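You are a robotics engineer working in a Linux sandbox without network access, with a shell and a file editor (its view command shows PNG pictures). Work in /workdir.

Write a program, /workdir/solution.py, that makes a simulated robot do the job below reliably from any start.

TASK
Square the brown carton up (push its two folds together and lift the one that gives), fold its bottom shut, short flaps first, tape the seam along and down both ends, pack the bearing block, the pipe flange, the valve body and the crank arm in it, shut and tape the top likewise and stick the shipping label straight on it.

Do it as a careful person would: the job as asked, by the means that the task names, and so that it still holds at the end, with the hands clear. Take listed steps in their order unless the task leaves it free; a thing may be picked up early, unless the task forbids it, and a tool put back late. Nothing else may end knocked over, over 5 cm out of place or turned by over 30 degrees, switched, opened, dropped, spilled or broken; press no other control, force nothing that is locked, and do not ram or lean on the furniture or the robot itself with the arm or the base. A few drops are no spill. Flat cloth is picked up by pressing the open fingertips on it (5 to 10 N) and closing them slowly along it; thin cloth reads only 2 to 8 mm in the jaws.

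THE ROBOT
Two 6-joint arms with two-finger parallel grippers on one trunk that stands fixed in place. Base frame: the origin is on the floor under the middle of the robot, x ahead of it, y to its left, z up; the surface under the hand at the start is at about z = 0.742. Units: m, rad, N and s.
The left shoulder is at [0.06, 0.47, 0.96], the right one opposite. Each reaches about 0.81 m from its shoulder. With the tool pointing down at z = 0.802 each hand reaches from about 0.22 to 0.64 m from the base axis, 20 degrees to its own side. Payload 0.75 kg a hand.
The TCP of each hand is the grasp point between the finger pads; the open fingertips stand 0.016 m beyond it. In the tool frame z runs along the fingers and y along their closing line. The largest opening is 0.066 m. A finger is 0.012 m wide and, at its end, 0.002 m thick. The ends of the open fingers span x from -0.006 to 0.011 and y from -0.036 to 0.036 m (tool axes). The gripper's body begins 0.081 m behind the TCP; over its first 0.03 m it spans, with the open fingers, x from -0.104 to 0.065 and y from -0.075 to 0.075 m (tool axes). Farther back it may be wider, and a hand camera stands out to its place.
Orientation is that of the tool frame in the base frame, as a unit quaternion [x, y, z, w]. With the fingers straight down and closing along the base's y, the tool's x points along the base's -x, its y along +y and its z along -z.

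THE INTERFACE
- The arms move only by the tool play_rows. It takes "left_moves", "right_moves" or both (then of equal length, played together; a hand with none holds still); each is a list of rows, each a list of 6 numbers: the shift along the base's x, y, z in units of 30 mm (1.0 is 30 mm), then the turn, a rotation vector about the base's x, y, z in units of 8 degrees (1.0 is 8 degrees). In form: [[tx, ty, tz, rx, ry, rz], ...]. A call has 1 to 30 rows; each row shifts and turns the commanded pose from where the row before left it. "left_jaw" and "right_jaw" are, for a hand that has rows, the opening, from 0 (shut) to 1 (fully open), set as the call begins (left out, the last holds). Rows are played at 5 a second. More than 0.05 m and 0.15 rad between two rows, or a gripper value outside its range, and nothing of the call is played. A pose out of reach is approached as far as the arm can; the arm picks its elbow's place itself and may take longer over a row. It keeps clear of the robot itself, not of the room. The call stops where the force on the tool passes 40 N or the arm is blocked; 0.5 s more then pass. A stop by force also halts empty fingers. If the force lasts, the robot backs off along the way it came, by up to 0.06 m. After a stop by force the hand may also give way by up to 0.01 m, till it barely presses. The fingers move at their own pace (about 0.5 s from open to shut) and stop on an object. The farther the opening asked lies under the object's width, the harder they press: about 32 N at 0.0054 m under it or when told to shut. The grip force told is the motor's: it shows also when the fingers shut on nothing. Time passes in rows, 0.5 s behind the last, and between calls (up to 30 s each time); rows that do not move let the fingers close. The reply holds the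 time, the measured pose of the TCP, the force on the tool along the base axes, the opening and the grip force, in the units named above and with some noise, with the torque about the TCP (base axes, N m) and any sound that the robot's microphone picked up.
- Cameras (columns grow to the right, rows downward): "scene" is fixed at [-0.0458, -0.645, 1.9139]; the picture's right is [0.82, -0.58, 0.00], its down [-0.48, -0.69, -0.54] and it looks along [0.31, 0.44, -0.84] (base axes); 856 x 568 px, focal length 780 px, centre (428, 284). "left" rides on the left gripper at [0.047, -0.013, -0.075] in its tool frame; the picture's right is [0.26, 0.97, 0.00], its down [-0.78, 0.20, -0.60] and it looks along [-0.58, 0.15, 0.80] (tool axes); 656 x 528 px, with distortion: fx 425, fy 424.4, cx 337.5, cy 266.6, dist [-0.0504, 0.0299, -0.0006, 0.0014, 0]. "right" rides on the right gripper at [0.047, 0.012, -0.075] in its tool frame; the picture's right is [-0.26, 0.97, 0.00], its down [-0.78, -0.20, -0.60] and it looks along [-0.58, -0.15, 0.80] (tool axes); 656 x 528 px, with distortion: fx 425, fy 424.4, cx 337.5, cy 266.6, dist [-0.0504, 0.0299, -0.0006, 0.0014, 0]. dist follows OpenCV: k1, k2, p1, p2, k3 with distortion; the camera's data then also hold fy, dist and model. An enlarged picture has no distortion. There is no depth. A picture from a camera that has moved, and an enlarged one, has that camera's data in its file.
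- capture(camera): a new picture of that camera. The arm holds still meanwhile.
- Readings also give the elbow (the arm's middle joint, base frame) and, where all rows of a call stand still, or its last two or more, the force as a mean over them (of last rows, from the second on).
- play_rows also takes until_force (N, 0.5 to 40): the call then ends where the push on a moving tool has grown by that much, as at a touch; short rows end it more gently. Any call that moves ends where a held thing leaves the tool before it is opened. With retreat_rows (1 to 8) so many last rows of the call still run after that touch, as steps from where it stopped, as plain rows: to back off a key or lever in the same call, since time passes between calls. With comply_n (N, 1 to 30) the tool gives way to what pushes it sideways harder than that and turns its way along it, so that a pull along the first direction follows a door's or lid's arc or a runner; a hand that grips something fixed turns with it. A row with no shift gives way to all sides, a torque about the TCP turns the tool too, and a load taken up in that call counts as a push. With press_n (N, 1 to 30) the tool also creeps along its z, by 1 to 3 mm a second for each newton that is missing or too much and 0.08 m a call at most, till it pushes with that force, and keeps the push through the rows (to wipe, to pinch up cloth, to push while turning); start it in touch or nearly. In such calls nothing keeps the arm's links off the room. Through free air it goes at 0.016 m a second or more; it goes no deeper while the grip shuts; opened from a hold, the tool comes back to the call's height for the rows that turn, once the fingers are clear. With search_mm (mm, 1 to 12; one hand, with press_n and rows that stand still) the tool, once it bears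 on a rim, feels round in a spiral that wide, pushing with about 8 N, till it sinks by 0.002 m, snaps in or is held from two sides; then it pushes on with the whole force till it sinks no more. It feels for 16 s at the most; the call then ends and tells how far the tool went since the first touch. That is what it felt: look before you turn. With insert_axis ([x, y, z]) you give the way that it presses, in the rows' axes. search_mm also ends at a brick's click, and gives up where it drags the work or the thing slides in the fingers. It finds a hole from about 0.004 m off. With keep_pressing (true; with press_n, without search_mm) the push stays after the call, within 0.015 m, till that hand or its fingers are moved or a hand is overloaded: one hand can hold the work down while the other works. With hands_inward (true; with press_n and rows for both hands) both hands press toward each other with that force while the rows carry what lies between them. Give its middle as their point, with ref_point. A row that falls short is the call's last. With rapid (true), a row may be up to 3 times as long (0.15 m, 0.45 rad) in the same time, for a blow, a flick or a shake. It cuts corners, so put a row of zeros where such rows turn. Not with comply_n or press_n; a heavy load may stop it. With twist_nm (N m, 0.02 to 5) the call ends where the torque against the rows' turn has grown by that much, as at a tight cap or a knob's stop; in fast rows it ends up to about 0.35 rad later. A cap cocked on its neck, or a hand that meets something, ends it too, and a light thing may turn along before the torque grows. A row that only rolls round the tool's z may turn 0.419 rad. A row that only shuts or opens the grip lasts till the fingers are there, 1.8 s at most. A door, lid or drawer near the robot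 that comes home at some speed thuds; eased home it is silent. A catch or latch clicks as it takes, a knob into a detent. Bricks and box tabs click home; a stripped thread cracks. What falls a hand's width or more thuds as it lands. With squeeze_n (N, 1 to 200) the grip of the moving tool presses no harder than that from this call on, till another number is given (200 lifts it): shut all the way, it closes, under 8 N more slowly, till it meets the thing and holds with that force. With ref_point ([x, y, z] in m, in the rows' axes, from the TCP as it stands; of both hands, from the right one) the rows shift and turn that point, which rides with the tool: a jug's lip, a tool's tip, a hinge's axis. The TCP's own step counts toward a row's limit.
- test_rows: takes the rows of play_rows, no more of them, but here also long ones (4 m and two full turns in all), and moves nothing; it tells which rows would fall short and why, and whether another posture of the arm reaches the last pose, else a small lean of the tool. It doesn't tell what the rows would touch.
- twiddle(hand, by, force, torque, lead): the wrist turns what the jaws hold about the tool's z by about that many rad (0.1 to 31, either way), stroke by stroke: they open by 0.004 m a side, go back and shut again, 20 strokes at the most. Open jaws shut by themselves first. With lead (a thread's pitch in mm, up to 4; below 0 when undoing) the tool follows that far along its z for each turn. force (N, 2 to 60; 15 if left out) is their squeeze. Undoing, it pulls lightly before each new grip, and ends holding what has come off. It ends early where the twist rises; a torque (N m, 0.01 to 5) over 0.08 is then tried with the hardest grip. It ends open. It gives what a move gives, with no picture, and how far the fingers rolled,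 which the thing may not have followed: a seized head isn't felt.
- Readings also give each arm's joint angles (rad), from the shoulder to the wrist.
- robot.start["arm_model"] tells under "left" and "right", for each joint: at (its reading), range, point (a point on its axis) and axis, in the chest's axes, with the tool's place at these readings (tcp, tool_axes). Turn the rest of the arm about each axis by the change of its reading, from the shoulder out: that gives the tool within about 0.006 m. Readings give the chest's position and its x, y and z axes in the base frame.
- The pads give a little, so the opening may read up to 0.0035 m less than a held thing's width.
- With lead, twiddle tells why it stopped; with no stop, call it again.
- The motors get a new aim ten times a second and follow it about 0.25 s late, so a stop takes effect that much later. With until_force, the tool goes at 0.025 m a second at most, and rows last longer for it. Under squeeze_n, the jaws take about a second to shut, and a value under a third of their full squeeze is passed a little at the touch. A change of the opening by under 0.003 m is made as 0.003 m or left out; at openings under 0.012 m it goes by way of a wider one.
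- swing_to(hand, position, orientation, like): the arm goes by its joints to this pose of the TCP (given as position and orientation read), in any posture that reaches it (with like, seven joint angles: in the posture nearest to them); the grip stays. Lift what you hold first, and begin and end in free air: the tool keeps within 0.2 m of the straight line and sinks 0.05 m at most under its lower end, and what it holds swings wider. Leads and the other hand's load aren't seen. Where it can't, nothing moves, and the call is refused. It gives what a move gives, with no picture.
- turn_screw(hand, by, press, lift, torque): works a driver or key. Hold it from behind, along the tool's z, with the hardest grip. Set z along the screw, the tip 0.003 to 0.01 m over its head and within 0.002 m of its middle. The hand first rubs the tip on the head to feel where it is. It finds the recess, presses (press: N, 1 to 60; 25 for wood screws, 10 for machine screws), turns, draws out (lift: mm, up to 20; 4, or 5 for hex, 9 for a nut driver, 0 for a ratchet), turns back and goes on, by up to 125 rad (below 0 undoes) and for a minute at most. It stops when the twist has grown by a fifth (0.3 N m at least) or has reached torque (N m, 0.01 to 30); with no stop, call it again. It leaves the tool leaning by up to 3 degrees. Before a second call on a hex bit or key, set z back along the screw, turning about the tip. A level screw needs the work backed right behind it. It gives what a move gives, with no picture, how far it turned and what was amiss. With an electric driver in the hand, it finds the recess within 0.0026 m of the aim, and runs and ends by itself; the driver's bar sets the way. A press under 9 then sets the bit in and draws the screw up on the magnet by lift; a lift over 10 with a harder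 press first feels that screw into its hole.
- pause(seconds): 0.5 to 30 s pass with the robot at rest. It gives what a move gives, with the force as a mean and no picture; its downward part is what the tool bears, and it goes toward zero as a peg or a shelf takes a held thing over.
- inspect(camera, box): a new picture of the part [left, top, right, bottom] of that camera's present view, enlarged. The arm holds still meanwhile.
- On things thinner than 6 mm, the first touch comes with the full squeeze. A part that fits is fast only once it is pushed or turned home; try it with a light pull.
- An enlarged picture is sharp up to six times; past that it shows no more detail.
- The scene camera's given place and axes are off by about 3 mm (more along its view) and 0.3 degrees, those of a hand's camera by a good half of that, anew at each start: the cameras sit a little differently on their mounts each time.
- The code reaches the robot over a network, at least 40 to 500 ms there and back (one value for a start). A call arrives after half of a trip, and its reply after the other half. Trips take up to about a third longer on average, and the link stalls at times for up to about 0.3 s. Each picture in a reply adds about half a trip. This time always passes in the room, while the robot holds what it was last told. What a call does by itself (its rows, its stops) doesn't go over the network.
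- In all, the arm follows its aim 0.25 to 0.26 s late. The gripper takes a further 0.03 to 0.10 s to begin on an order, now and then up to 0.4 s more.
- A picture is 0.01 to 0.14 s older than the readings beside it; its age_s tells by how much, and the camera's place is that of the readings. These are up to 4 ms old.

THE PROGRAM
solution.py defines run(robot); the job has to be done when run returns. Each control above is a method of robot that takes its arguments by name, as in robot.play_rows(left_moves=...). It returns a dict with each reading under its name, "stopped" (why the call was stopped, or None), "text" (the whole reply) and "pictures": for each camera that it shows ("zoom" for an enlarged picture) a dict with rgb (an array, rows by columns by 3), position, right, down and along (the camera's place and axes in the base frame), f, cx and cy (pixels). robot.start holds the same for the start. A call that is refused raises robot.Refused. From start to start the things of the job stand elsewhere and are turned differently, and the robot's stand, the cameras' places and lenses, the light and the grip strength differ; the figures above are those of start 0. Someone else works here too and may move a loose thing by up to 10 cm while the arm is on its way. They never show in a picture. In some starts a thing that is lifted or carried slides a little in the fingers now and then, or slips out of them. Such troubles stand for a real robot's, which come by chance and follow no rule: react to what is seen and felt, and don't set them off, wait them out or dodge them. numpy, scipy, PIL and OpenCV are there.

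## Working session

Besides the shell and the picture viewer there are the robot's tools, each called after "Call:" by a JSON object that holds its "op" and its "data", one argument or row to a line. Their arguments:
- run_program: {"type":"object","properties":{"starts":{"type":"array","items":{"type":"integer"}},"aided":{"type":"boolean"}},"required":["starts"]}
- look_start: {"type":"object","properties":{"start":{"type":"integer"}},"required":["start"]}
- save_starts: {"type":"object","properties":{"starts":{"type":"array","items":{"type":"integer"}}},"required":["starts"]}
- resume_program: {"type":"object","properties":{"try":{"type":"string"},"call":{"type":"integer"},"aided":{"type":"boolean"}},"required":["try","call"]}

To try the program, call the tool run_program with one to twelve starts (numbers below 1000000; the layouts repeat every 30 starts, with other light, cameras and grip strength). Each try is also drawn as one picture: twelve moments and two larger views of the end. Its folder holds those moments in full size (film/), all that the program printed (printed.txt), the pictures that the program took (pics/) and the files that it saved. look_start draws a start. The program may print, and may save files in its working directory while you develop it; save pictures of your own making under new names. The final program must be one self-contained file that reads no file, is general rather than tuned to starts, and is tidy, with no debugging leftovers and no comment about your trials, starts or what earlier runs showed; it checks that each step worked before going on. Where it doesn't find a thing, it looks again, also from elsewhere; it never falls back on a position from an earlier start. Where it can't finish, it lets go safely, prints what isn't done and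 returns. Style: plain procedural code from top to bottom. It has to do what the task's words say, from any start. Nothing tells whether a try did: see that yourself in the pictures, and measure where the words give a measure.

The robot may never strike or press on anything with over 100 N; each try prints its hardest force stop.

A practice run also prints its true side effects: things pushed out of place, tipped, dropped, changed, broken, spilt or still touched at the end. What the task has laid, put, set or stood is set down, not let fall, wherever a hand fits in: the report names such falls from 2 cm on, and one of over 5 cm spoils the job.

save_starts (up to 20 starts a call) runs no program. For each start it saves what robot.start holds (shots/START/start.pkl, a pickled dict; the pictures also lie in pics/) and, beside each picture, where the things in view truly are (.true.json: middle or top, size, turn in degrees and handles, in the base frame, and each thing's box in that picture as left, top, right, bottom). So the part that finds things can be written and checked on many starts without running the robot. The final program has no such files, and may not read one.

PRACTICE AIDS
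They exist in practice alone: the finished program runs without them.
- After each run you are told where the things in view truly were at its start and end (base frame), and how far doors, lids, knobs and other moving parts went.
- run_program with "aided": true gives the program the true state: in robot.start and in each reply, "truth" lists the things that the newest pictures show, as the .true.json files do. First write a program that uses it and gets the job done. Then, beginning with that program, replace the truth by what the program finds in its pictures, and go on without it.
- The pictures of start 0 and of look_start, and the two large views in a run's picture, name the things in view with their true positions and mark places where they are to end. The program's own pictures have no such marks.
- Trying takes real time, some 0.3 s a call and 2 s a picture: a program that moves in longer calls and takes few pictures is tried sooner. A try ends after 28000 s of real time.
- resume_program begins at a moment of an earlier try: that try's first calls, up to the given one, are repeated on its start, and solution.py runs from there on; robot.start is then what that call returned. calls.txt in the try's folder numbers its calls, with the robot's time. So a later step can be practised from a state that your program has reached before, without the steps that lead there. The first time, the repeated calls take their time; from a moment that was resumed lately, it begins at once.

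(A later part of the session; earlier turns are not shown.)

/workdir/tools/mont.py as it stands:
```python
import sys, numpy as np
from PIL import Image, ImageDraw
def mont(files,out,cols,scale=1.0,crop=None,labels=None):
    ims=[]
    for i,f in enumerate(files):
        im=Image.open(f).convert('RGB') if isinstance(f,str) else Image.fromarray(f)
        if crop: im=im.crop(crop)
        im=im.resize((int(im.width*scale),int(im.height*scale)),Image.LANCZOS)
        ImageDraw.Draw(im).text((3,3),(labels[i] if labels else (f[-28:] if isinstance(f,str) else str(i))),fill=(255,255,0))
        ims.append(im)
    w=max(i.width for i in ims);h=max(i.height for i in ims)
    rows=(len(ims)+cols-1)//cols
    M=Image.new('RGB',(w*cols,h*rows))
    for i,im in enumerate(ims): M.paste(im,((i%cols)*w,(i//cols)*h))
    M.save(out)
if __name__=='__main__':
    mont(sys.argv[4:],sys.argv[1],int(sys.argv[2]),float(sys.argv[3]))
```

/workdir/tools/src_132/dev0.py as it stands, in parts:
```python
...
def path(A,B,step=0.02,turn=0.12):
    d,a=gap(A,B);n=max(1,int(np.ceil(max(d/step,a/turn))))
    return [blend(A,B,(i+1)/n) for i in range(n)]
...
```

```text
truly, at the start (base frame, m): brown carton middle [0.43, 0.014, 0.744], turned -71.0 degrees; bearing block middle [0.391, 0.261, 0.754], turned 82.0 degrees; brown carton inside top [0.387, 0.0, 0.82], turned -71.0 degrees; pipe flange middle [0.344, -0.342, 0.756], turned -103.0 degrees; valve body middle [0.382, 0.388, 0.757], turned 70.0 degrees; shipping label middle [0.506, 0.284, 0.815], turned -91.0 degrees; brown carton back bottom flap middle [0.394, -0.156, 0.753], turned to 0.0 degrees (shut 90.0, open 0.0); brown carton front bottom flap middle [0.346, -0.014, 0.744], turned to 0.0 degrees (shut 90.0, open 0.0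); label feeder middle [0.532, 0.283, 0.777], turned -91.0 degrees; brown carton left bottom flap middle [0.338, 0.02, 0.75], turned to 0.0 degrees (shut 90.0, open 0.0); brown carton back wall middle [0.478, -0.128, 0.753], turned to 178.0 degrees (shut 90.0, open 0.0); brown carton left wall middle [0.418, 0.048, 0.75], turned to 2.0 degrees (shut 90.0, open 0.0); brown carton left top flap middle [0.499, 0.075, 0.75], turned to 0.0 degrees (shut 90.0, open 0.0); brown carton back top flap middle [0.562, -0.099, 0.753], turned to 0.0 degrees (shut 90.0, open 0.0); brown carton front top flap middle [0.514, 0.043, 0.744], turned to 0.0 degrees (shut 90.0, open 0.0); red tape gun middle [0.57, -0.398, 0.769], turned 20.0 degrees
truly, at the end (base frame, m): brown carton middle [0.433, 0.045, 0.794], turned -25.0 degrees; shipping label middle [0.423, 0.006, 0.847], turned -114.0 degrees; label feeder middle [0.532, 0.283, 0.777], turned -91.0 degrees; brown carton back wall middle [0.374, -0.097, 0.794], turned to 92.5 degrees (shut 90.0, open 0.0); brown carton back top flap middle [0.39, -0.062, 0.845], turned to 89.8 degrees (shut 90.0, open 0.0); red tape gun middle [0.572, -0.393, 0.769], turned 23.0 degrees; brown carton left top flap middle [0.337, 0.006, 0.841], turned to 90.0 degrees (shut 90.0, open 0.0); brown carton left wall middle [0.302, 0.02, 0.794], turned to 87.5 degrees (shut 90.0, open 0.0); brown carton right top flap middle [0.47, -0.058, 0.841], turned to 90.0 degrees (shut 90.0, open 0.0); brown carton front top flap middle [0.417, 0.01, 0.845], turned to 90.3 degrees (shut 90.0, open 0.0)
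truly, parts that move: brown carton back bottom flap turns from 90 (shut) to 0 (open) degrees: 0 at the start, -1 to 90.4 on the way, 90 at the end; brown carton front bottom flap turns from 90 (shut) to 0 (open) degrees: 0 at the start, -1.1 to 90.3 on the way, 90 at the end; brown carton left bottom flap turns from 90 (shut) to 0 (open) degrees: 0 at the start, 0 to 149.7 on the way, 89.7 at the end; brown carton back wall turns from 90 (shut) to 0 (open) degrees: 178 at the start, 45 to 178 on the way, 92.5 at the end; brown carton left wall turns from 90 (shut) to 0 (open) degrees: 2 at the start, 2 to 135 on the way, 87.5 at the end; brown carton left top flap turns from 90 (shut) to 0 (open) degrees: 0 at the start, 0 to 145 on the way, 90 at the end; brown carton back top flap turns from 90 (shut) to 0 (open) degrees: 0 at the start, -82.2 to 90.3 on the way, 89.8 at the end; brown carton front top flap turns from 90 (shut) to 0 (open) degrees: 0 at the start, -83.6 to 90.3 on the way, 90.3 at the end
The carton is packed, taped and labelled.

start 8036: the program ran to its end; ended at 274 s after 130 calls; force stops 0; side effects: ct box right is still touched; picture: runs/132_start8036/film.png
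truly, at the start (base frame, m): brown carton middle [0.427, -0.051, 0.744], turned -75.0 degrees; bearing block middle [0.389, 0.364, 0.754], turned 95.0 degrees; brown carton inside top [0.384, -0.063, 0.82], turned -75.0 degrees; pipe flange middle [0.344, -0.329, 0.756], turned -77.0 degrees; valve body middle [0.291, 0.335, 0.757], turned 54.0 degrees; crank arm middle [0.331, -0.485, 0.752], turned 72.0 degrees; shipping label middle [0.508, 0.27, 0.815], turned -92.0 degrees; brown carton back bottom flap middle [0.379, -0.219, 0.753], turned to 0.0 degrees (shut 90.0, open 0.0); brown carton back wall middle [0.465, -0.196, 0.753], turned to 178.0 degrees (shut 90.0, open 0.0); brown carton front bottom flap middle [0.341, -0.074, 0.744], turned to 0.0 degrees (shut 90.0, open 0.0); brown carton left bottom flap middle [0.336, -0.039, 0.75], turned to 0.0 degrees (shut 90.0, open 0.0); brown carton back top flap middle [0.551, -0.173, 0.753], turned to 0.0 degrees (shut 90.0, open 0.0); brown carton left wall middle [0.418, -0.017, 0.75], turned to 2.0 degrees (shut 90.0, open 0.0); brown carton front top flap middle [0.513, -0.028, 0.744], turned to 0.0 degrees (shut 90.0, open 0.0); label feeder middle [0.534, 0.269, 0.777], turned -92.0 degrees; brown carton left top flap middle [0.5, 0.005, 0.75], turned to 0.0 degrees (shut 90.0, open 0.0)
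truly, at the end (base frame, m): brown carton middle [0.309, -0.467, 0.823], turned -101.0 degrees; bearing block middle [0.389, 0.364, 0.754], turned 95.0 degrees; pipe flange middle [0.344, -0.329, 0.756], turned -77.0 degrees; valve body middle [0.291, 0.335, 0.757], turned 54.0 degrees; shipping label middle [0.508, 0.27, 0.815], turned -92.0 degrees; brown carton back wall middle [0.298, -0.344, 0.915], turned to 77.5 degrees (shut 90.0, open 0.0); brown carton right wall middle [0.288, -0.489, 0.941], turned to 102.5 degrees (shut 90.0, open 0.0); brown carton back bottom flap middle [0.211, -0.34, 0.9], turned to 0.0 degrees (shut 90.0, open 0.0); brown carton right bottom flap middle [0.204, -0.486, 0.926], turned to 0.0 degrees (shut 90.0, open 0.0); brown carton back top flap middle [0.385, -0.347, 0.93], turned to 0.0 degrees (shut 90.0, open 0.0); brown carton right top flap middle [0.371, -0.493, 0.955], turned to 0.0 degrees (shut 90.0, open 0.0); brown carton front bottom flap middle [0.222, -0.463, 0.809], turned to 1.3 degrees (shut 90.0, open 0.0); brown carton front top flap middle [0.396, -0.47, 0.838], turned to 0.1 degrees (shut 90.0, open 0.0); brown carton left wall middle [0.319, -0.321, 0.797], turned to 102.5 degrees (shut 90.0, open 0.0); brown carton left bottom flap middle [0.236, -0.318, 0.783], turned to 1.4 degrees (shut 90.0, open 0.0); brown carton left top flap middle [0.403, -0.324, 0.812], turned to -0.0 degrees (shut 90.0, open 0.0)
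truly, parts that move: brown carton back bottom flap turns from 90 (shut) to 0 (open) degrees: 0 at the start, 0 to 0 on the way, 0 at the end; brown carton back wall turns from 90 (shut) to 0 (open) degrees: 178 at the start, 45 to 178 on the way, 77.5 at the end; brown carton front bottom flap turns from 90 (shut) to 0 (open) degrees: 0 at the start, 0 to 2.9 on the way, 1.3 at the end; brown carton left bottom flap turns from 90 (shut) to 0 (open) degrees: 0 at the start, 0 to 1.4 on the way, 1.4 at the end; brown carton back top flap turns from 90 (shut) to 0 (open) degrees: 0 at the start, 0 to 0 on the way, 0 at the end; brown carton left wall turns from 90 (shut) to 0 (open) degrees: 2 at the start, 2 to 135 on the way, 102.5 at the end; brown carton front top flap turns from 90 (shut) to 0 (open) degrees: 0 at the start, 0 to 0.1 on the way, 0.1 at the end; brown carton left top flap turns from 90 (shut) to 0 (open) degrees: 0 at the start, 0 to 0 on the way, -0 at the end
Giving up, since the carton can't be made out. Not done: squaring the carton, standing it on end, folding the bottom's short flaps, shutting and taping the bottom, turning the carton over, opening its top, packing the parts, folding the top's short flaps, shutting and taping the top, sticking the label on.

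start 8039: the program ran to its end; ended at 1334 s after 863 calls; force stops 0; side effects: none; picture: runs/132_start8039/film.png
truly, at the start (base frame, m): brown carton middle [0.415, 0.073, 0.744], turned -104.0 degrees; bearing block middle [0.35, 0.312, 0.754], turned 95.0 degrees; brown carton inside top [0.371, 0.084, 0.82], turned -104.0 degrees; pipe flange middle [0.313, -0.284, 0.756], turned 83.0 degrees; valve body middle [0.368, 0.42, 0.757], turned -100.0 degrees; crank arm middle [0.31, -0.409, 0.752], turned -141.0 degrees; shipping label middle [0.452, 0.304, 0.815], turned -94.0 degrees; label feeder middle [0.478, 0.302, 0.777], turned -94.0 degrees; brown carton back bottom flap middle [0.291, -0.05, 0.753], turned to 0.0 degrees (shut 90.0, open 0.0); brown carton back wall middle [0.377, -0.072, 0.753], turned to 178.0 degrees (shut 90.0, open 0.0); brown carton left bottom flap middle [0.341, 0.128, 0.75], turned to 0.0 degrees (shut 90.0, open 0.0); brown carton left wall middle [0.423, 0.107, 0.75], turned to 2.0 degrees (shut 90.0, open 0.0); brown carton front bottom flap middle [0.328, 0.095, 0.744], turned to 0.0 degrees (shut 90.0, open 0.0); brown carton back top flap middle [0.463, -0.094, 0.753], turned to 0.0 degrees (shut 90.0, open 0.0); brown carton left top flap middle [0.506, 0.086, 0.75], turned to 0.0 degrees (shut 90.0, open 0.0); brown carton front top flap middle [0.501, 0.051, 0.744], turned to 0.0 degrees (shut 90.0, open 0.0)
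truly, at the end (base frame, m): brown carton middle [0.394, 0.034, 0.794], turned -29.0 degrees; shipping label middle [0.38, -0.002, 0.847], turned -119.0 degrees; label feeder middle [0.478, 0.302, 0.777], turned -94.0 degrees; brown carton back wall middle [0.325, -0.104, 0.794], turned to 92.3 degrees (shut 90.0, open 0.0); red tape gun middle [0.528, -0.351, 0.769], turned 31.0 degrees; brown carton back top flap middle [0.343, -0.07, 0.845], turned to 89.6 degrees (shut 90.0, open 0.0); brown carton left top flap middle [0.295, 0.002, 0.841], turned to 90.0 degrees (shut 90.0, open 0.0); brown carton right wall middle [0.457, -0.089, 0.794], turned to 87.7 degrees (shut 90.0, open 0.0); brown carton left wall middle [0.261, 0.019, 0.794], turned to 87.7 degrees (shut 90.0, open 0.0); brown carton front top flap middle [0.375, 0.0, 0.845], turned to 90.3 degrees (shut 90.0, open 0.0)
truly, parts that move: brown carton back bottom flap turns from 90 (shut) to 0 (open) degrees: 0 at the start, 0 to 90.3 on the way, 90 at the end; brown carton back wall turns from 90 (shut) to 0 (open) degrees: 178 at the start, 45 to 178 on the way, 92.3 at the end; brown carton left bottom flap turns from 90 (shut) to 0 (open) degrees: 0 at the start, 0 to 142.1 on the way, 89.7 at the end; brown carton left wall turns from 90 (shut) to 0 (open) degrees: 2 at the start, 2 to 135 on the way, 87.7 at the end; brown carton front bottom flap turns from 90 (shut) to 0 (open) degrees: 0 at the start, -2 to 90.3 on the way, 90 at the end; brown carton back top flap turns from 90 (shut) to 0 (open) degrees: 0 at the start, -79.6 to 90.3 on the way, 89.6 at the end; brown carton left top flap turns from 90 (shut) to 0 (open) degrees: 0 at the start, 0 to 143.3 on the way, 90 at the end;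 brown carton front top flap turns from 90 (shut) to 0 (open) degrees: 0 at the start, -79.5 to 90.3 on the way, 90.3 at the end
The carton is packed, taped and labelled.
```

```bash
cd /workdir && md5sum solution.py tools/built_132.py && ls runs | grep '^132' && cat tools/final_check.py && cat runs/132_start8036/printed.txt | tail -30 && ls runs/132_start8036 runs/132_start8036/pics
```

```text
6128cb5ab9613344d4f35e4ac0034282  solution.py
6128cb5ab9613344d4f35e4ac0034282  tools/built_132.py
132_start8010
132_start8012
132_start8014
132_start8015
132_start8019
132_start8022
132_start8025
132_start8031
132_start8032
132_start8034
132_start8036
132_start8039
import sys, glob, os, re
sys.path.insert(0,'tools')
from mont import mont
run=sys.argv[1]
dirs=sorted(glob.glob('runs/%s_start*'%run))
def seq(d):
    out=[]
    for f in sorted(glob.glob(d+'/pics/*.png'),key=lambda f:int(os.path.basename(f).split('_')[0])):
        out.append((f,os.path.basename(f).split('_')[1][0].upper()))
    return out
inside=[];bottom=[];top=[];label=[];lab=[]
for d in dirs:
    s=seq(d); kinds=''.join(k for _,k in s)
    n=d.split('start')[1]; lab.append(n)
    packs=[m for m in re.finditer('LRZLRRLRZR',kinds)]
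    inside.append(s[packs[-1].end()-1][0])
    tapes=[m for m in re.finditer('R{6,}LRZRL',kinds)]
    print(n,kinds[-70:],len(packs),len(tapes))
    bottom+= [s[tapes[0].end()-2][0],s[tapes[0].end()-1][0]]
    top+= [s[tapes[-1].end()-2][0],s[tapes[-1].end()-1][0]]
    label.append(s[-1][0])
mont(inside,'/tmp/inside.png',4,0.5,labels=lab)
mont(bottom,'/tmp/bottom.png',6,0.36,labels=[n for n in lab for _ in 'ab'])
mont(top,'/tmp/top.png',6,0.36,labels=[n for n in lab for _ in 'ab'])
mont(label,'/tmp/label.png',4,0.5,labels=lab)
Giving up, since the carton can't be made out. Not done: squaring the carton, standing it on end, folding the bottom's short flaps, shutting and taping the bottom, turning the carton over, opening its top, packing the parts, folding the top's short flaps, shutting and taping the top, sticking the label on.
runs/132_start8036:
calls.txt
film
film.png
pics
printed.txt
solution.py

runs/132_start8036/pics:
000_left.json
000_left.png
000_right.json
000_right.png
000_scene.json
000_scene.png
005_scene.json
005_scene.png
006_left.json
006_left.png
007_right.json
007_right.png
011_zoom.json
011_zoom.png
015_left.json
015_left.png
019_left.json
019_left.png
023_left.json
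023_left.png
027_left.json
027_left.png
031_left.json
031_left.png
035_left.json
035_left.png
041_right.json
041_right.png
045_right.json
045_right.png
049_right.json
049_right.png
053_right.json
053_right.png
057_right.json
057_right.png
061_right.json
061_right.png
069_left.json
069_left.png
070_right.json
070_right.png
074_left.json
074_left.png
075_right.json
075_right.png
076_zoom.json
076_zoom.png
093_left.json
093_left.png
095_right.json
095_right.png
096_zoom.json
096_zoom.png
142_left.json
142_left.png
143_right.json
143_right.png
144_zoom.json
144_zoom.png
147_left.json
147_left.png
148_right.json
148_right.png
149_zoom.json
149_zoom.png
153_left.json
153_left.png
154_right.json
154_right.png
155_zoom.json
155_zoom.png
```

```bash
cd /workdir && cat src/square.py
```

```text
from label import *

# ---------------------------------------------------------------- squaring up

FOLD_LIMIT = 135 * DEG
# Tilt, bearing of the fingers and bearing of their closing line, as the left hand turns out of the rising wall's way.
LEFT_TURNS = vec((25, 31, -14), (24, 45, 30), (19, 80, 65), (12, 90, 90)) * DEG


def wedge_point(grip):
    """The end of the outer finger's pad, with the jaws open: the wedge that takes a fold at its hinge line."""
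    return vec(0.004, SIDE[grip["hand"]] * (-1 if grip["rolled"] else 1) * JAW / 2, 0.016)


def wedge(S, grip):
    return at(inv(grip["frame"]), at(tool(S, grip["hand"]), wedge_point(grip)))


def wedge_pose(grip, u, z, tilt, towards, closing, out=0.0):
    upright = leaning(tilt, towards, closing + (0.0 if grip["rolled"] else np.pi))
    R = grip["frame"][:3, :3] @ ry(-SIDE[grip["hand"]] * out) @ upright
    return pose(at(grip["frame"], (u, grip["v"], z)) - R @ wedge_point(grip), R)


def upper_fold(left, fold):
    """Where the fold that gives lies, for the other one at u = left."""
    return vec(left + LENGTH + WIDTH * np.cos(fold), BOARD + WIDTH * np.sin(fold))


def turn_poses(grip, u):
    return [wedge_pose(grip, u - back, 0.001, *turn) for turn, back in zip(LEFT_TURNS, (0, 0.002, 0.004, 0.004))]


def stop_pose(grip, u, z, fold):
    """The left hand as a stop at the lower fold, leaning away as far as the rising wall needs."""
    return wedge_pose(grip, u, z, *LEFT_TURNS[-1], max(0.0, fold - (42 if grip["rolled"] else 54) * DEG))


def lifting_pose(grip, u, z, fold=0.0):
    return wedge_pose(grip, u, z, 18 * DEG, np.pi, 0.0, max(0.0, fold - 60 * DEG) / 4)


def squaring_grips(frame):
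    """Where along its fold each hand takes it, and the way round that suits its arm best."""
    grips = []
    for hand, v in (("left", np.clip(0.15 * frame[0, 0], -0.03, 0.03)), ("right", -0.03)):
        ways = [{"hand": hand, "frame": frame, "v": v, "rolled": rolled} for rolled in (False, True)]
        for grip in ways:
            if hand == "left":
                grip["poses"] = turn_poses(grip, -0.117) + [stop_pose(grip, u, 0.01, a * DEG) for u, a in ((-0.09, 55), (-0.06, 70), (-0.03, 84))]
            else:
                grip["poses"] = [lifting_pose(grip, *upper_fold(u, a * DEG), a * DEG) for u, a in ((-0.11, 0), (-0.02, 84), (-0.02, 135))]
        grips.append(max(ways, key=lambda grip: ease(hand, grip["poses"])[0]))
    return grips


def squeeze_folds(S, low, high, fold, force, down=0.0):
    """Set both hands to push along the line between the two folds."""
    along = low["frame"][:3, :3] @ unit(np.insert(upper_fold(0, fold), 1, high["v"] - low["v"]))
    force = min(force, strongest_push(S, "right", along))
    S["push"] = {"left": min(0.7 * force, strongest_push(S, "left", along) * 0.8) * along * vec(1, 1, 0) - down * EZ, "right": -force * along}


def spare(S, low, high, fold):
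    """By how much the wedges stand farther apart than the folds would at this angle."""
    span = np.linalg.norm(wedge(S, high) - wedge(S, low))
    return span - np.hypot(np.linalg.norm(upper_fold(0, fold) - (0, BOARD)), high["v"] - low["v"])


def slide_onto_fold(S, high, start, end, level):
    """Bring the right wedge in level, putting its height right on the way."""
    S["push"]["right"] = np.zeros(3)
    go(S, "right", lifting_pose(high, start, level), step=0.008)
    for u in np.arange(start - 0.005, end, -0.005):
        go(S, "right", lifting_pose(high, u, level), step=0.005)
        note("glide", wedge(S, high) * 1000, level * 1000)
        S["bias"]["right"][2] += np.clip(0.55 * (level - wedge(S, high)[2]), -0.003, 0.003)


def break_open(S, low, high, mat):
    """Push the flat carton's folds together at their hinge lines and lift the right one. Returns whether it gave."""
    for height in (0.0092, 0.0078, 0.0106, 0.0092):
        stop = wedge(S, low)[0]
        slide_onto_fold(S, high, min(stop + 0.412, 0.292), stop + 0.366, mat + height)
        u, _, z = wedge(S, high)
        squeeze_folds(S, low, high, FLAT_FOLD, 18.0, 9.0)
        move(S, turn_poses(low, stop)[0], [lifting_pose(high, u, z)] * 3)
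        before = spare(S, low, high, FLAT_FOLD)
        move(S, turn_poses(low, stop)[0], lifting_pose(high, u - 0.002, z + 0.028), step=0.004)
        shrunk = before - spare(S, low, high, FLAT_FOLD)
        note("lifted", height, S["push"]["right"], wedge(S, low) * 1000, wedge(S, high) * 1000, before * 1000, shrunk * 1000)
        peek(S, "lifted")
        if abs(before) < 0.008 and 0.001 < shrunk < 0.005:
            return True
        squeeze_folds(S, low, high, FLAT_FOLD, 3.0, 9.0)
        move(S, turn_poses(low, stop)[0], lifting_pose(high, u, z), step=0.005)
        if abs(before) > 0.008 or shrunk > 0.005:
            break
    return False


def raise_walls(S, low, high, fold):
    """Go on pushing the folds together till the walls stand upright, shoving the carton clear of the left side's things."""
    stop = wedge(S, low)[0]
    over = wedge(S, high)[2] - upper_fold(0, fold)[1]

    def lifted(angle, shift=0.0):
        return lifting_pose(high, *upper_fold(stop + 0.005 + shift, angle) + (0, over), angle)

    before = spare(S, low, high, fold)
    squeeze_folds(S, low, high, 38 * DEG, 6.0, 4.0)
    move(S, stop_pose(low, stop, 0.001, 0.0), [lifted(a) for a in np.linspace(fold, 38 * DEG, 4)[1:]], step=0.006)
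    note("38", wedge(S, low) * 1000, wedge(S, high) * 1000, before, spare(S, low, high, 38 * DEG))
    peek(S, "38")
    if abs(spare(S, low, high, 38 * DEG) - before) > 0.009:
        squeeze_folds(S, low, high, fold, 3.0, 4.0)
        move(S, stop_pose(low, stop, 0.001, 0.0), lifted(fold), step=0.008)
        return False
    squeeze_folds(S, low, high, 84 * DEG, 4.0)
    angles, shares = np.linspace(38, 84, 7)[1:] * DEG, np.linspace(0, 1, 7)[1:]
    for shove in np.arange(0.095, 0.14, 0.01):
        stops = [stop_pose(low, stop + shove * share, 0.007, a) for a, share in zip(angles, shares)]
        if min(room_for(T, obstacles(S), JAW) for T in stops) > 0.01:
            break
    note("shove", shove, [round(room_for(T, obstacles(S), JAW) * 1000) for T in stops], ease("left", stops)[0])
    move(S, stops, [lifted(a, shove * share) for a, share in zip(angles, shares)], step=0.008)
    note("84", wedge(S, low) * 1000, wedge(S, high) * 1000)
    peek(S, "84")
    return True


def overbend(S, low, high):
    """The right wedge alone takes the creases as far as they go, since they spring back, and lets them return."""
    turn, corner, left = high["frame"][:3, :3], wedge(S, high), wedge(S, low)[0] + 0.008
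    fold = np.arccos(np.clip((corner[0] - left - LENGTH) / WIDTH, -1, 1))
    over = corner[2] - upper_fold(left, fold)[1]

    def sweep(start, end, press, drive):
        radial = turn @ vec(np.cos(end), 0, np.sin(end))
        S["push"]["right"] = -press * radial + drive * np.cross(radial, turn[:, 1])
        go(S, "right", [lifting_pose(high, *upper_fold(left, a) + (0, over), a) for a in np.linspace(start, end, 5)[1:]], step=0.008)
        note("sweep", end / DEG, wedge(S, high) * 1000, S["reply"]["right_contact_force"])

    sweep(fold, 90 * DEG, 12.0, 1.5)
    S["push"]["left"] = np.zeros(3)
    go(S, "left", [shifted(S["aim"]["left"], k * turn @ vec(-0.04, 0, 0.07)) for k in (1, 3)])
    peek(S, "off")
    sweep(90 * DEG, 102 * DEG, 8.0, 1.5)
    sweep(102 * DEG, 116 * DEG, 1.0, 1.5)
    peek(S, "116")
    sweep(116 * DEG, FOLD_LIMIT, 0.0, 3.0)
    peek(S, "135")
    rest(S, 30)
    peek(S, "135")
    sweep(FOLD_LIMIT, 95 * DEG, 0.0, 0.0)
    go(S, "right", [shifted(S["aim"]["right"], turn @ vec(0.06, 0, up)) for up in (0.002, 0.06)], step=0.012)
    peek(S, "free")


def push_square(S, T, fold):
    """One go at squaring the carton that lies at T with its walls at this angle."""
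    low, high = squaring_grips(T @ pose((0, 0, -BOARD)))
    flat = fold < 8 * DEG
    left, corner = turn_poses(low, -LENGTH / 2 - 0.007)[0 if flat else -1], upper_fold(-LENGTH / 2, fold)
    right, up = lifting_pose(high, corner[0] + 0.032, 0.0 if flat else corner[1]), 0.10 * EZ
    travel(S, [shifted(left, up)] + low["poses"][0 if flat else 3:], [shifted(right, up)] + high["poses"], jaws={"left": JAW, "right": JAW})
    move(S, [shifted(left, 0.02 * EZ), shifted(left, 0.01 * EZ)], [shifted(right, 0.02 * EZ), shifted(right, 0.01 * EZ)], step=0.02)
    settle(S, "left")
    S["push"]["left"] = -9 * EZ
    go(S, "left", left, step=0.004)
    if flat:
        feel(S, "right", -EZ, 0.024)
        note("mat", wedge(S, high) * 1000)
        if not break_open(S, low, high, wedge(S, high)[2]):
            return
        fold = 12.5 * DEG
        squeeze_folds(S, low, high, fold, 10.0, 6.0)
        move(S, turn_poses(low, wedge(S, low)[0])[1:], S["aim"]["right"], turn=0.1)
        peek(S, "spun")
    else:
        slide_onto_fold(S, high, corner[0] + 0.032, wedge(S, low)[0] + corner[0] + LENGTH / 2, corner[1] - 0.002)
    if raise_walls(S, low, high, fold):
        overbend(S, low, high)


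def lying_box(x, fold, shift=0.0):
    """The lying carton whose front wall has this place, shifted along its length."""
    return carton_state("lying", *at(lying(*x), (shift + WIDTH / 2 * np.cos(fold), 0, 0))[:2], x[2], fold)


def front_place(box):
    return vec(*front_frame(box)[:2, 3], box["place"][2])


def squaring_ratings(S, x):
    """How well the flat carton lies there for squaring: on the mat, within both arms' reach and with room for the hands."""
    low, high = squaring_grips(lying(*x) @ pose((0, 0, -BOARD)))
    things, stop = obstacles(S), at(lying(*x), (-LENGTH / 2 - 0.007, low["v"], 0))
    return [ease("left", low["poses"])[0] / 0.55, ease("right", high["poses"])[0] / 0.7,
            *(MAT_SIZE / 2 - abs(stop[:2] - S["mat"])) / 0.012, (0.075 - abs(x[0] - S["mat"][0])) / 0.04,
            min(room_for(T, things, JAW) for T in (low["poses"][0], low["poses"][2], stop_pose(low, -0.117, 0.001, 0.0))) / 0.014,
            room_for(lifting_pose(high, 0.285, 0.0), things, JAW) / 0.010, clearance(flat_model(x)[0][1], things) / 0.012]


def drag_flat(S, start, goal):
    """Press on the flat carton with both hands and slide it over the mat."""
    frames, steps = [blend(lying(*start), lying(*goal), s) for s in np.linspace(0, 1, 6)], {}
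    for hand, u, z in (("left", -0.05, 0.005), ("right", 0.105, 0.008)):
        grips = [tip_pose(vec(u, 0, z), leaning(20 * DEG, (1 - SIDE[hand]) * np.pi / 2 + SIDE[hand] * aside * DEG, closing * DEG))
                 for aside in (30, 60, 0) for closing in (90, -90, 60, -120, 120, -60)]
        grip = best_of(grips, lambda grip: (SIDE[hand] * (0.0275 - at(grip, HAND_HULL)[:, 0])).min() / 0.01,
                       lambda grip: ease(hand, [F @ grip for F in frames[::5]])[0] / 0.5, lambda grip: min(room_over_bench(S, F @ grip) for F in frames[::5]) / 0.015)[0]
        pull = 1.2 * unit(at(frames[-1] @ grip, TIP) - at(frames[0] @ grip, TIP))
        sliding = [(F @ grip, (k > 0) * pull - 5 * EZ) for k, F in enumerate(frames)]
        steps[hand] = [(shifted(frames[0] @ grip, 0.015 * EZ), np.zeros(3)), *sliding, (frames[-1] @ grip, -2 * EZ)]
    come_to_flaps(S, steps, {hand: 0.0 for hand in HANDS}, 0.08)
    bear_along(S, {hand: steps[hand][1:] for hand in HANDS}, most=2.5)
    withdraw(S, *HANDS)


def square_up(S):
    """Square the carton, after sliding it to where the hands have room, till its walls stay near upright."""
    box, drags = S["box"], 0
    for _ in range(9):
        x, flat = front_place(box), box["fold"] < 8 * DEG
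        note("ratings", np.round(squaring_ratings(S, x), 2))
        if flat and drags < 3 and min(squaring_ratings(S, x)) < 0.65:
            starts = [x] + [vec(ahead, aside, yaw * DEG) for ahead in S["mat"][0] + vec(-0.02, 0.02) for aside in (-0.03, 0.0, 0.03) for yaw in (-5, 5, 15)]
            goal = climb(starts, (0.012, 0.012, 0.05), lambda place: squaring_ratings(S, place), rounds=70)
            note("drag", goal, np.round(squaring_ratings(S, goal), 2))
            if min(squaring_ratings(S, goal)) > min(squaring_ratings(S, x)) + 0.2:
                attempt(S, drag_flat, x, goal)
                box, drags = find_carton(S, lying_box(goal, FLAT_FOLD), box, fold_spread=0.01), drags + 1
                peek(S, "dragged")
                continue
        if attempt(S, push_square, lying(*x), FLAT_FOLD if flat else box["fold"]):
            withdraw(S, *HANDS)
        box = find_carton(S, *(lying_box(x, fold * DEG, shift) for fold, shift in ((86, 0.095), (2, 0), (18, 0), (35, 0.04), (60, 0.08))), fold_spread=0.25)
        peek(S, "squared")
        if box["fold"] > 76 * DEG:
            return
    raise Trouble("the carton doesn't stay square")
```

View /workdir/runs/132_start8036/film.png

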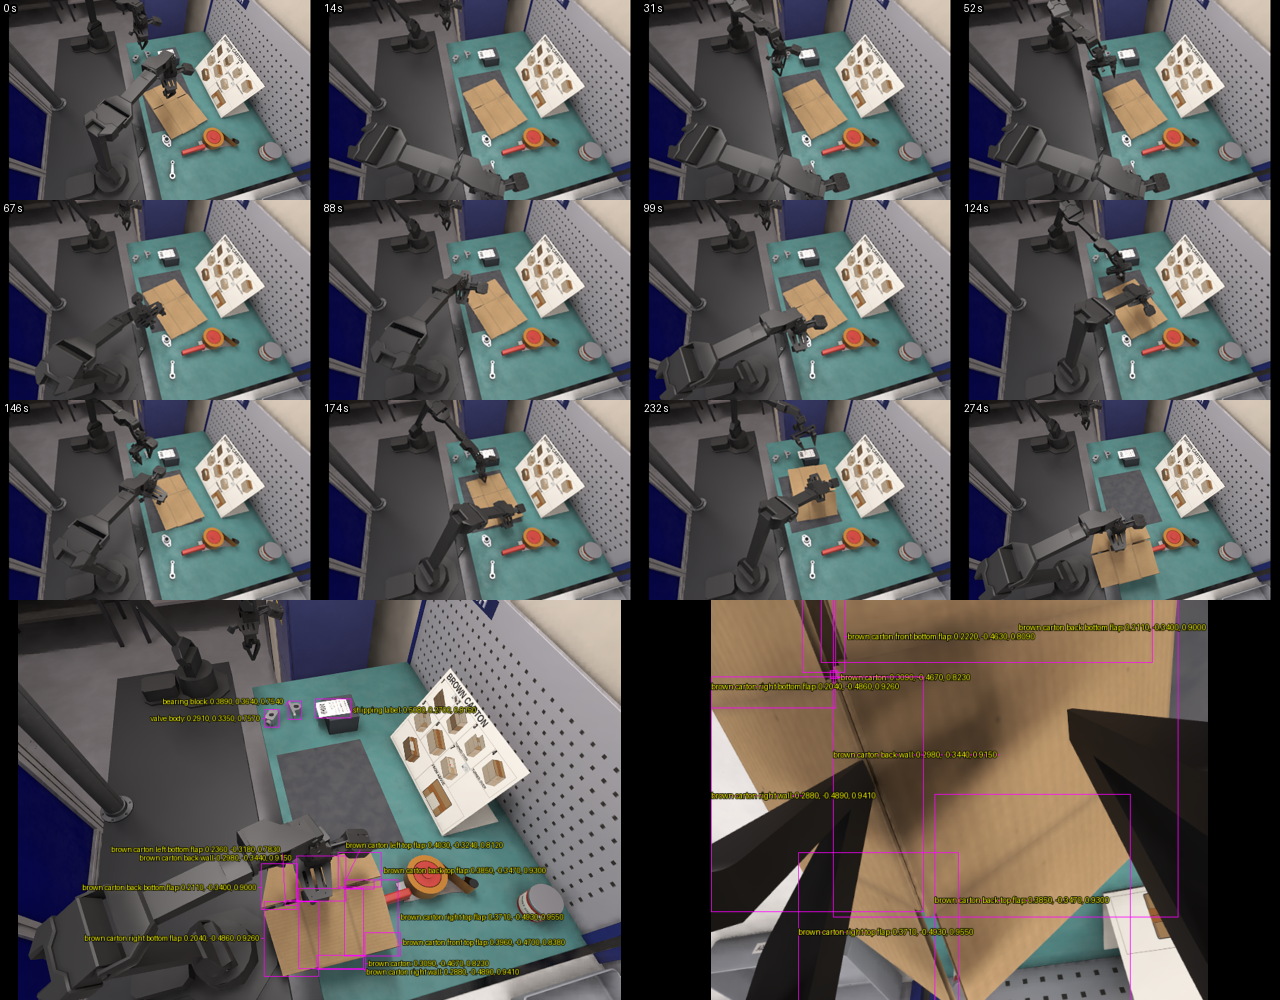

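```bash
cd /workdir && ls runs/132_start8036/film && tail -45 runs/132_start8036/calls.txt | cut -c1-260 && cat > tools/final_check.py <<'EOF'
import sys, glob, os, re
sys.path.insert(0,'tools')
from mont import mont
run=sys.argv[1]
dirs=sorted(glob.glob('runs/%s_start*'%run))
def seq(d):
    out=[]
    for f in sorted(glob.glob(d+'/pics/*.png'),key=lambda f:int(os.path.basename(f).split('_')[0])):
        out.append((f,os.path.basename(f).split('_')[1][0].upper()))
    return out
for d in dirs:
    s=seq(d); kinds=''.join(k for _,k in s)
    print(d.split('start')[1],len(kinds),kinds[-170:])
EOF
python3 tools/final_check.py 132
```

```text
00_0s.png
01_14s.png
02_31s.png
03_52s.png
04_67s.png
05_88s.png
06_99s.png
07_124s.png
08_146s.png
09_174s.png
10_232s.png
11_274s.png
86 163.9 s play_rows
87 165.0 s play_rows
88 166.0 s play_rows
89 167.1 s play_rows
90 168.2 s play_rows
91 169.3 s play_rows
92 170.4 s play_rows
93 171.4 s play_rows
94 172.5 s play_rows
95 173.6 s play_rows
96 175.0 s play_rows
97 177.5 s play_rows
98 182.5 s play_rows
99 186.1 s play_rows
100 190.7 s play_rows
101 192.3 s play_rows
102 194.8 s play_rows
103 196.4 s play_rows
104 198.9 s play_rows
105 201.4 s play_rows
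106 232.2 s pause
107 236.3 s play_rows
108 239.4 s play_rows
109 240.6 s play_rows
110 242.1 s play_rows
111 247.8 s play_rows
112 249.1 s pause
113 249.5 s capture
114 250.1 s capture
115 250.6 s inspect
116 254.3 s play_rows
117 255.7 s pause
118 256.0 s capture
119 256.6 s capture
120 257.1 s inspect
121 262.1 s play_rows
122 263.4 s pause
123 263.8 s capture
124 264.4 s capture
125 264.9 s inspect
126 267.4 s play_rows
127 268.9 s play_rows
128 270.0 s swing_to
129 271.0 s swing_to
130 274.3 s play_rows
8010 122 SLRSLRZLLLLLLRRRRRRLRLLRZLRZLRZLRZRZRRRRRRRRRRLRZRLLRZLRZLRZLLLZLRZLRRRZLRZRLLLZLRZLRRRZLRZRLRZLRZRZRRRRRRRRRLRZRLLRZRLRZR
8012 126 SLRSLRZLLLLLLRRRRRRLRLRLRZLRZLRZLRZLRZRZRRRRRRRRRLRZRLLRZLRZLRZLLLLZLRZLRRRZLRZRLLLZLRZLRRRZLRZRLRZLRZRZRRRRRRRRRLRZRLLRZRLRZR
8014 124 SLRSLRZLLLLLLRRRRRRLRRLRZLRZLRZLRZRZRRRRRRRRRLRZRLLRZLRZLRZLRZLLLZLRZLRRRZLRZRLLLZLRZLRRRZLRZRLRZLRZRZRRRRRRRRRLRZRLLRZRLRZR
8015 126 SLRSLRZLLLLLLRRRRRRLRLLLRZLRZLRZLRZLRZRZRRRRRRRRRLRZRLLRZLRZLRZLLLZLRZLRRRZLRZRLLLZLRZLRRRZLRZRLRZLRZRZRRRRRRRRRRLRZRLLRZRLRZR
8019 137 SLRSLRZLLLLLLRRRRRRLRLRLRZLRZLRZLRZLRZRZRRRRRRRRRRLRZRLLRZLRZLRZLLLZLRZLRRRZLRZRLLLZLRZLRRRZLRZRLRZLRZRZRRRRRRRRRRRRRRRRRRRRLRZRLLRZRLRZR
8022 123 SLRSLRZLLLLLLRRRRRRLRLRZLRZLRZLRZLRZRZRRRRRRRRRLRZRLLRZLRZLRZLLLZLRZLRRRZLRZRLLLZLRZLRRRZLRZRLRZLRZRZRRRRRRRRRLRZRLLRZRLRZR
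8025 140 SLRSLRZLLLLLLRRRRRRLRLLRZLRZLRZLRZLRZLRZLRZRZRRRRRRRRRRLRZRLLRZLRZLRZLLLLZLRZLRRRZLRZRLLLZLRZLRRRZLRZRLRZLRZRZRRRLRZRZRRRRRRRRRLRZRLLRZRLRZR
8031 123 SLRSLRZLLLLLLRRRRRRLRLRZLRZLRZLRZLRZRZRRRRRRRRRLRZRLLRZLRZLRZLLLZLRZLRRRZLRZRLLLZLRZLRRRZLRZRLRZLRZRZRRRRRRRRRLRZRLLRZRLRZR
8032 123 SLRSLRZLLLLLLRRRRRRLRLRLRZLRZLRZLRZRZRRRRRRRRRLRZRLLRZLRZLRZLLLZLRZLRRRZLRZRLLLZLRZLRRRZLRZRLRZLRZRZRRRRRRRRRRLRZRLLRZRLRZR
8034 124 SLRSLRZLLLLLLRRRRRRLRLLRZLRZLRZLRZLRZRZRRRRRRRRRLRZRLLRZLRZLRZLLLZLRZLRRRZLRZRLLLZLRZLRRRZLRZRLRZLRZRZRRRRRRRRRLRZRLLRZRLRZR
8036 36 SLRSLRZLLLLLLRRRRRRLRLRZLRZLRZLRZLRZ
8039 123 SLRSLRZLLLLLLRRRRRRLRLRZLRZLRZLRZLRZRZRRRRRRRRRLRZRLLRZLRZLRZLLLZLRZLRRRZLRZRLLLZLRZLRRRZLRZRLRZLRZRZRRRRRRRRRLRZRLLRZRLRZR
```

```bash
cd /workdir && P=runs/132_start8036 && python3 tools/mont.py /tmp/a.png 3 0.7 $P/film/10_232s.png $P/pics/142_left.png $P/pics/143_right.png $P/pics/144_zoom.png $P/pics/148_right.png $P/pics/149_zoom.png && cat > tools/final_check.py <<'EOF'
import sys, glob, os, re
sys.path.insert(0,'tools')
from mont import mont
run=sys.argv[1]
dirs=sorted(glob.glob('runs/%s_start*'%run))
def seq(d):
    out=[]
    for f in sorted(glob.glob(d+'/pics/*.png'),key=lambda f:int(os.path.basename(f).split('_')[0])):
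        out.append((f,os.path.basename(f).split('_')[1][0].upper()))
    return out
inside=[];bottom=[];top=[];label=[];lab=[]
for d in dirs:
    s=seq(d); kinds=''.join(k for _,k in s)
    n=d.split('start')[1]
    packs=[m for m in re.finditer('LRZLRRRZLRZR',kinds)]
    tapes=[m for m in re.finditer('R{6,}LRZRL',kinds)]
    print(n,len(packs),len(tapes))
    if not packs or not tapes: continue
    lab.append(n)
    inside.append(s[packs[-1].end()-1][0])
    bottom+= [s[tapes[0].end()-2][0],s[tapes[0].end()-1][0]]
    top+= [s[tapes[-1].end()-2][0],s[tapes[-1].end()-1][0]]
    label.append(s[-1][0])
mont(inside,'/tmp/inside.png',4,0.5,labels=lab)
mont(bottom,'/tmp/bottom.png',6,0.36,labels=[n for n in lab for _ in 'ab'])
mont(top,'/tmp/top.png',6,0.36,labels=[n for n in lab for _ in 'ab'])
mont(label,'/tmp/label.png',4,0.5,labels=lab)
EOF
python3 tools/final_check.py 132; grep -n "def withdraw" -A22 src/*.py; grep -n "def find_carton" -A45 src/*.py
```

```text
8010 2 2
8012 2 2
8014 2 2
8015 2 2
8019 2 2
8022 2 2
8025 2 2
8031 2 2
8032 2 2
8034 2 2
8036 0 0
8039 2 2
src/motion.py:416:def withdraw(S, *hands):
src/motion.py-417-    """The hands back off the way their fingers point, then rise."""
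src/motion.py-418-    lift_off(S, *hands)
src/motion.py-419-    ways = {}
src/motion.py-420-    for hand in hands:
src/motion.py-421-        back = shifted(S["aim"][hand], -0.04 * S["aim"][hand][:3, 2])
src/motion.py-422-        ways[hand] = [back, eased(hand, shifted(back, EZ * np.clip(0.97 - at(back, TIP)[2], 0.0, 0.15)))]
src/motion.py-423-    move(S, **ways, step=0.02)
src/motion.py-424-
src/motion.py-425-
src/motion.py-426-def release(S, hand, opening):
src/motion.py-427-    S["taken"].pop(hand, None)
src/motion.py-428-    S["load"][hand] = (TIP, 0.0)
src/motion.py-429-    set_jaw(S, hand, opening)
src/motion.py-430-
src/motion.py-431-
src/motion.py-432-def back_off(S):
src/motion.py-433-    """Both hands leave their work, and what they still hold is set down where it was taken."""
src/motion.py-434-    if S["grip"] is not None:
src/motion.py-435-        set_jaw(S, "right", 0.0, 2, squeeze_n=200)
src/motion.py-436-    withdraw(S, *HANDS)
src/motion.py-437-    for hand in HANDS:
src/motion.py-438-        anchor(S, hand)
src/carton.py:74:def find_carton(S, *guesses, hands=HANDS, loose=(), fold_spread=0.1):
src/carton.py-75-    """Look at the carton with these hands and the scene camera, from other places if need be. The first guess is likeliest."""
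src/carton.py-76-    best = (guesses[0], 0.0)
src/carton.py-77-    for swing in (0.0, 25 * DEG, -20 * DEG):
src/carton.py-78-        target = middle_frame(best[0] if best[1] > 0.4 else guesses[0])[:3, 3]
src/carton.py-79-        attempt(S, travel, **{hand: lookout(hand, target, SIDE[hand] * swing) for hand in hands}, floor=1.03, jaws={hand: JAW for hand in hands})
src/carton.py-80-        rest(S)
src/carton.py-81-        views = [look(S, hand) for hand in hands] + [look_closely(S, target + CARTON_SPACE)]
src/carton.py-82-        for moved in (lambda guess: guess, lambda guess: searched(guess, views), lambda guess: guess | {"place": best[0]["place"]}):
src/carton.py-83-            if best[1] < 0.82:
src/carton.py-84-                fits = [fit_carton(S, moved(guess), views, loose, fold_spread) for guess in guesses]
src/carton.py-85-                note("shares", [round(fit[1], 2) for fit in fits])
src/carton.py-86-                best = max([best, fits[0]] + [(box, share - 0.02) for box, share in fits[1:]], key=lambda fit: fit[1])
src/carton.py-87-        note("carton is", best[0]["stance"], best[0]["place"][:2], np.round(vec(best[0]["place"][2], best[0]["fold"], *(best[0]["flaps"][key] for key in loose)) / DEG, 1), round(best[1], 2))
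src/carton.py-88-        show_fit(views, [("card", box_solids(best[0]))])
src/carton.py-89-        if best[1] > 0.65:
src/carton.py-90-            break
src/carton.py-91-    if best[1] < 0.45:
src/carton.py-92-        raise Trouble("the carton can't be made out")
src/carton.py-93-    S["box"], S["views"] = best[0], views
src/carton.py-94-    return best[0]
src/carton.py-95-
src/carton.py-96-
src/carton.py-97-# ---------------------------------------------------------------- standing the carton on end
src/carton.py-98-
src/carton.py-99-
src/carton.py-100-def roof_grip(box, along, rolled):
src/carton.py-101-    """The fingers reach over the upper long flap and pinch the wall behind its crease."""
src/carton.py-102-    roof = front_frame(box) @ wall_frames(box["fold"])["back"]
src/carton.py-103-    return roof @ pose((along, -HALF_LONG - 0.001, -BOARD / 2), axes(EY, -EZ if rolled else EZ))
src/carton.py-104-
src/carton.py-105-
src/carton.py-106-def standing_poses(box, goal, along, rolled):
src/carton.py-107-    """The hand's way from the lying carton's roof to where the carton stands with that end up."""
src/carton.py-108-    first, last = roof_grip(box, along, rolled), roof_grip(goal | {"fold": box["fold"]}, along, rolled)
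src/carton.py-109-    pitch, yaw = -np.pi / 2 * middle_frame(box)[:3, 0], goal["place"][2] - box["place"][2]
src/carton.py-110-    ahead = first[:3, 2]
src/carton.py-111-    poses = [shifted(turned(first, tilt * DEG * np.cross(EZ, ahead), first[:3, 3]), up * EZ - back * ahead)
src/carton.py-112-             for tilt, back, up in ((18, 0.115, 0.10), (18, 0.115, 0), (12, 0.03, 0), (0, 0, 0), (0, 0, 0.05))]
src/carton.py-113-    for s in np.linspace(0, 1, 9)[1:]:
src/carton.py-114-        drop = (2 * HALF_LONG + FLAP) * np.sin(s * np.pi / 2) + (WIDTH + BOARD) * np.cos(s * np.pi / 2)
src/carton.py-115-        p = first[:3, 3] + s * (last[:3, 3] - first[:3, 3])
src/carton.py-116-        poses.append(pose((p[0], p[1], MAT_Z + drop + 0.05), rz(s * s * yaw) @ rot(s * pitch) @ first[:3, :3]))
src/carton.py-117-    return poses + [last, shifted(last, 0.11 * EZ)]
src/carton.py-118-
src/carton.py-119-
```

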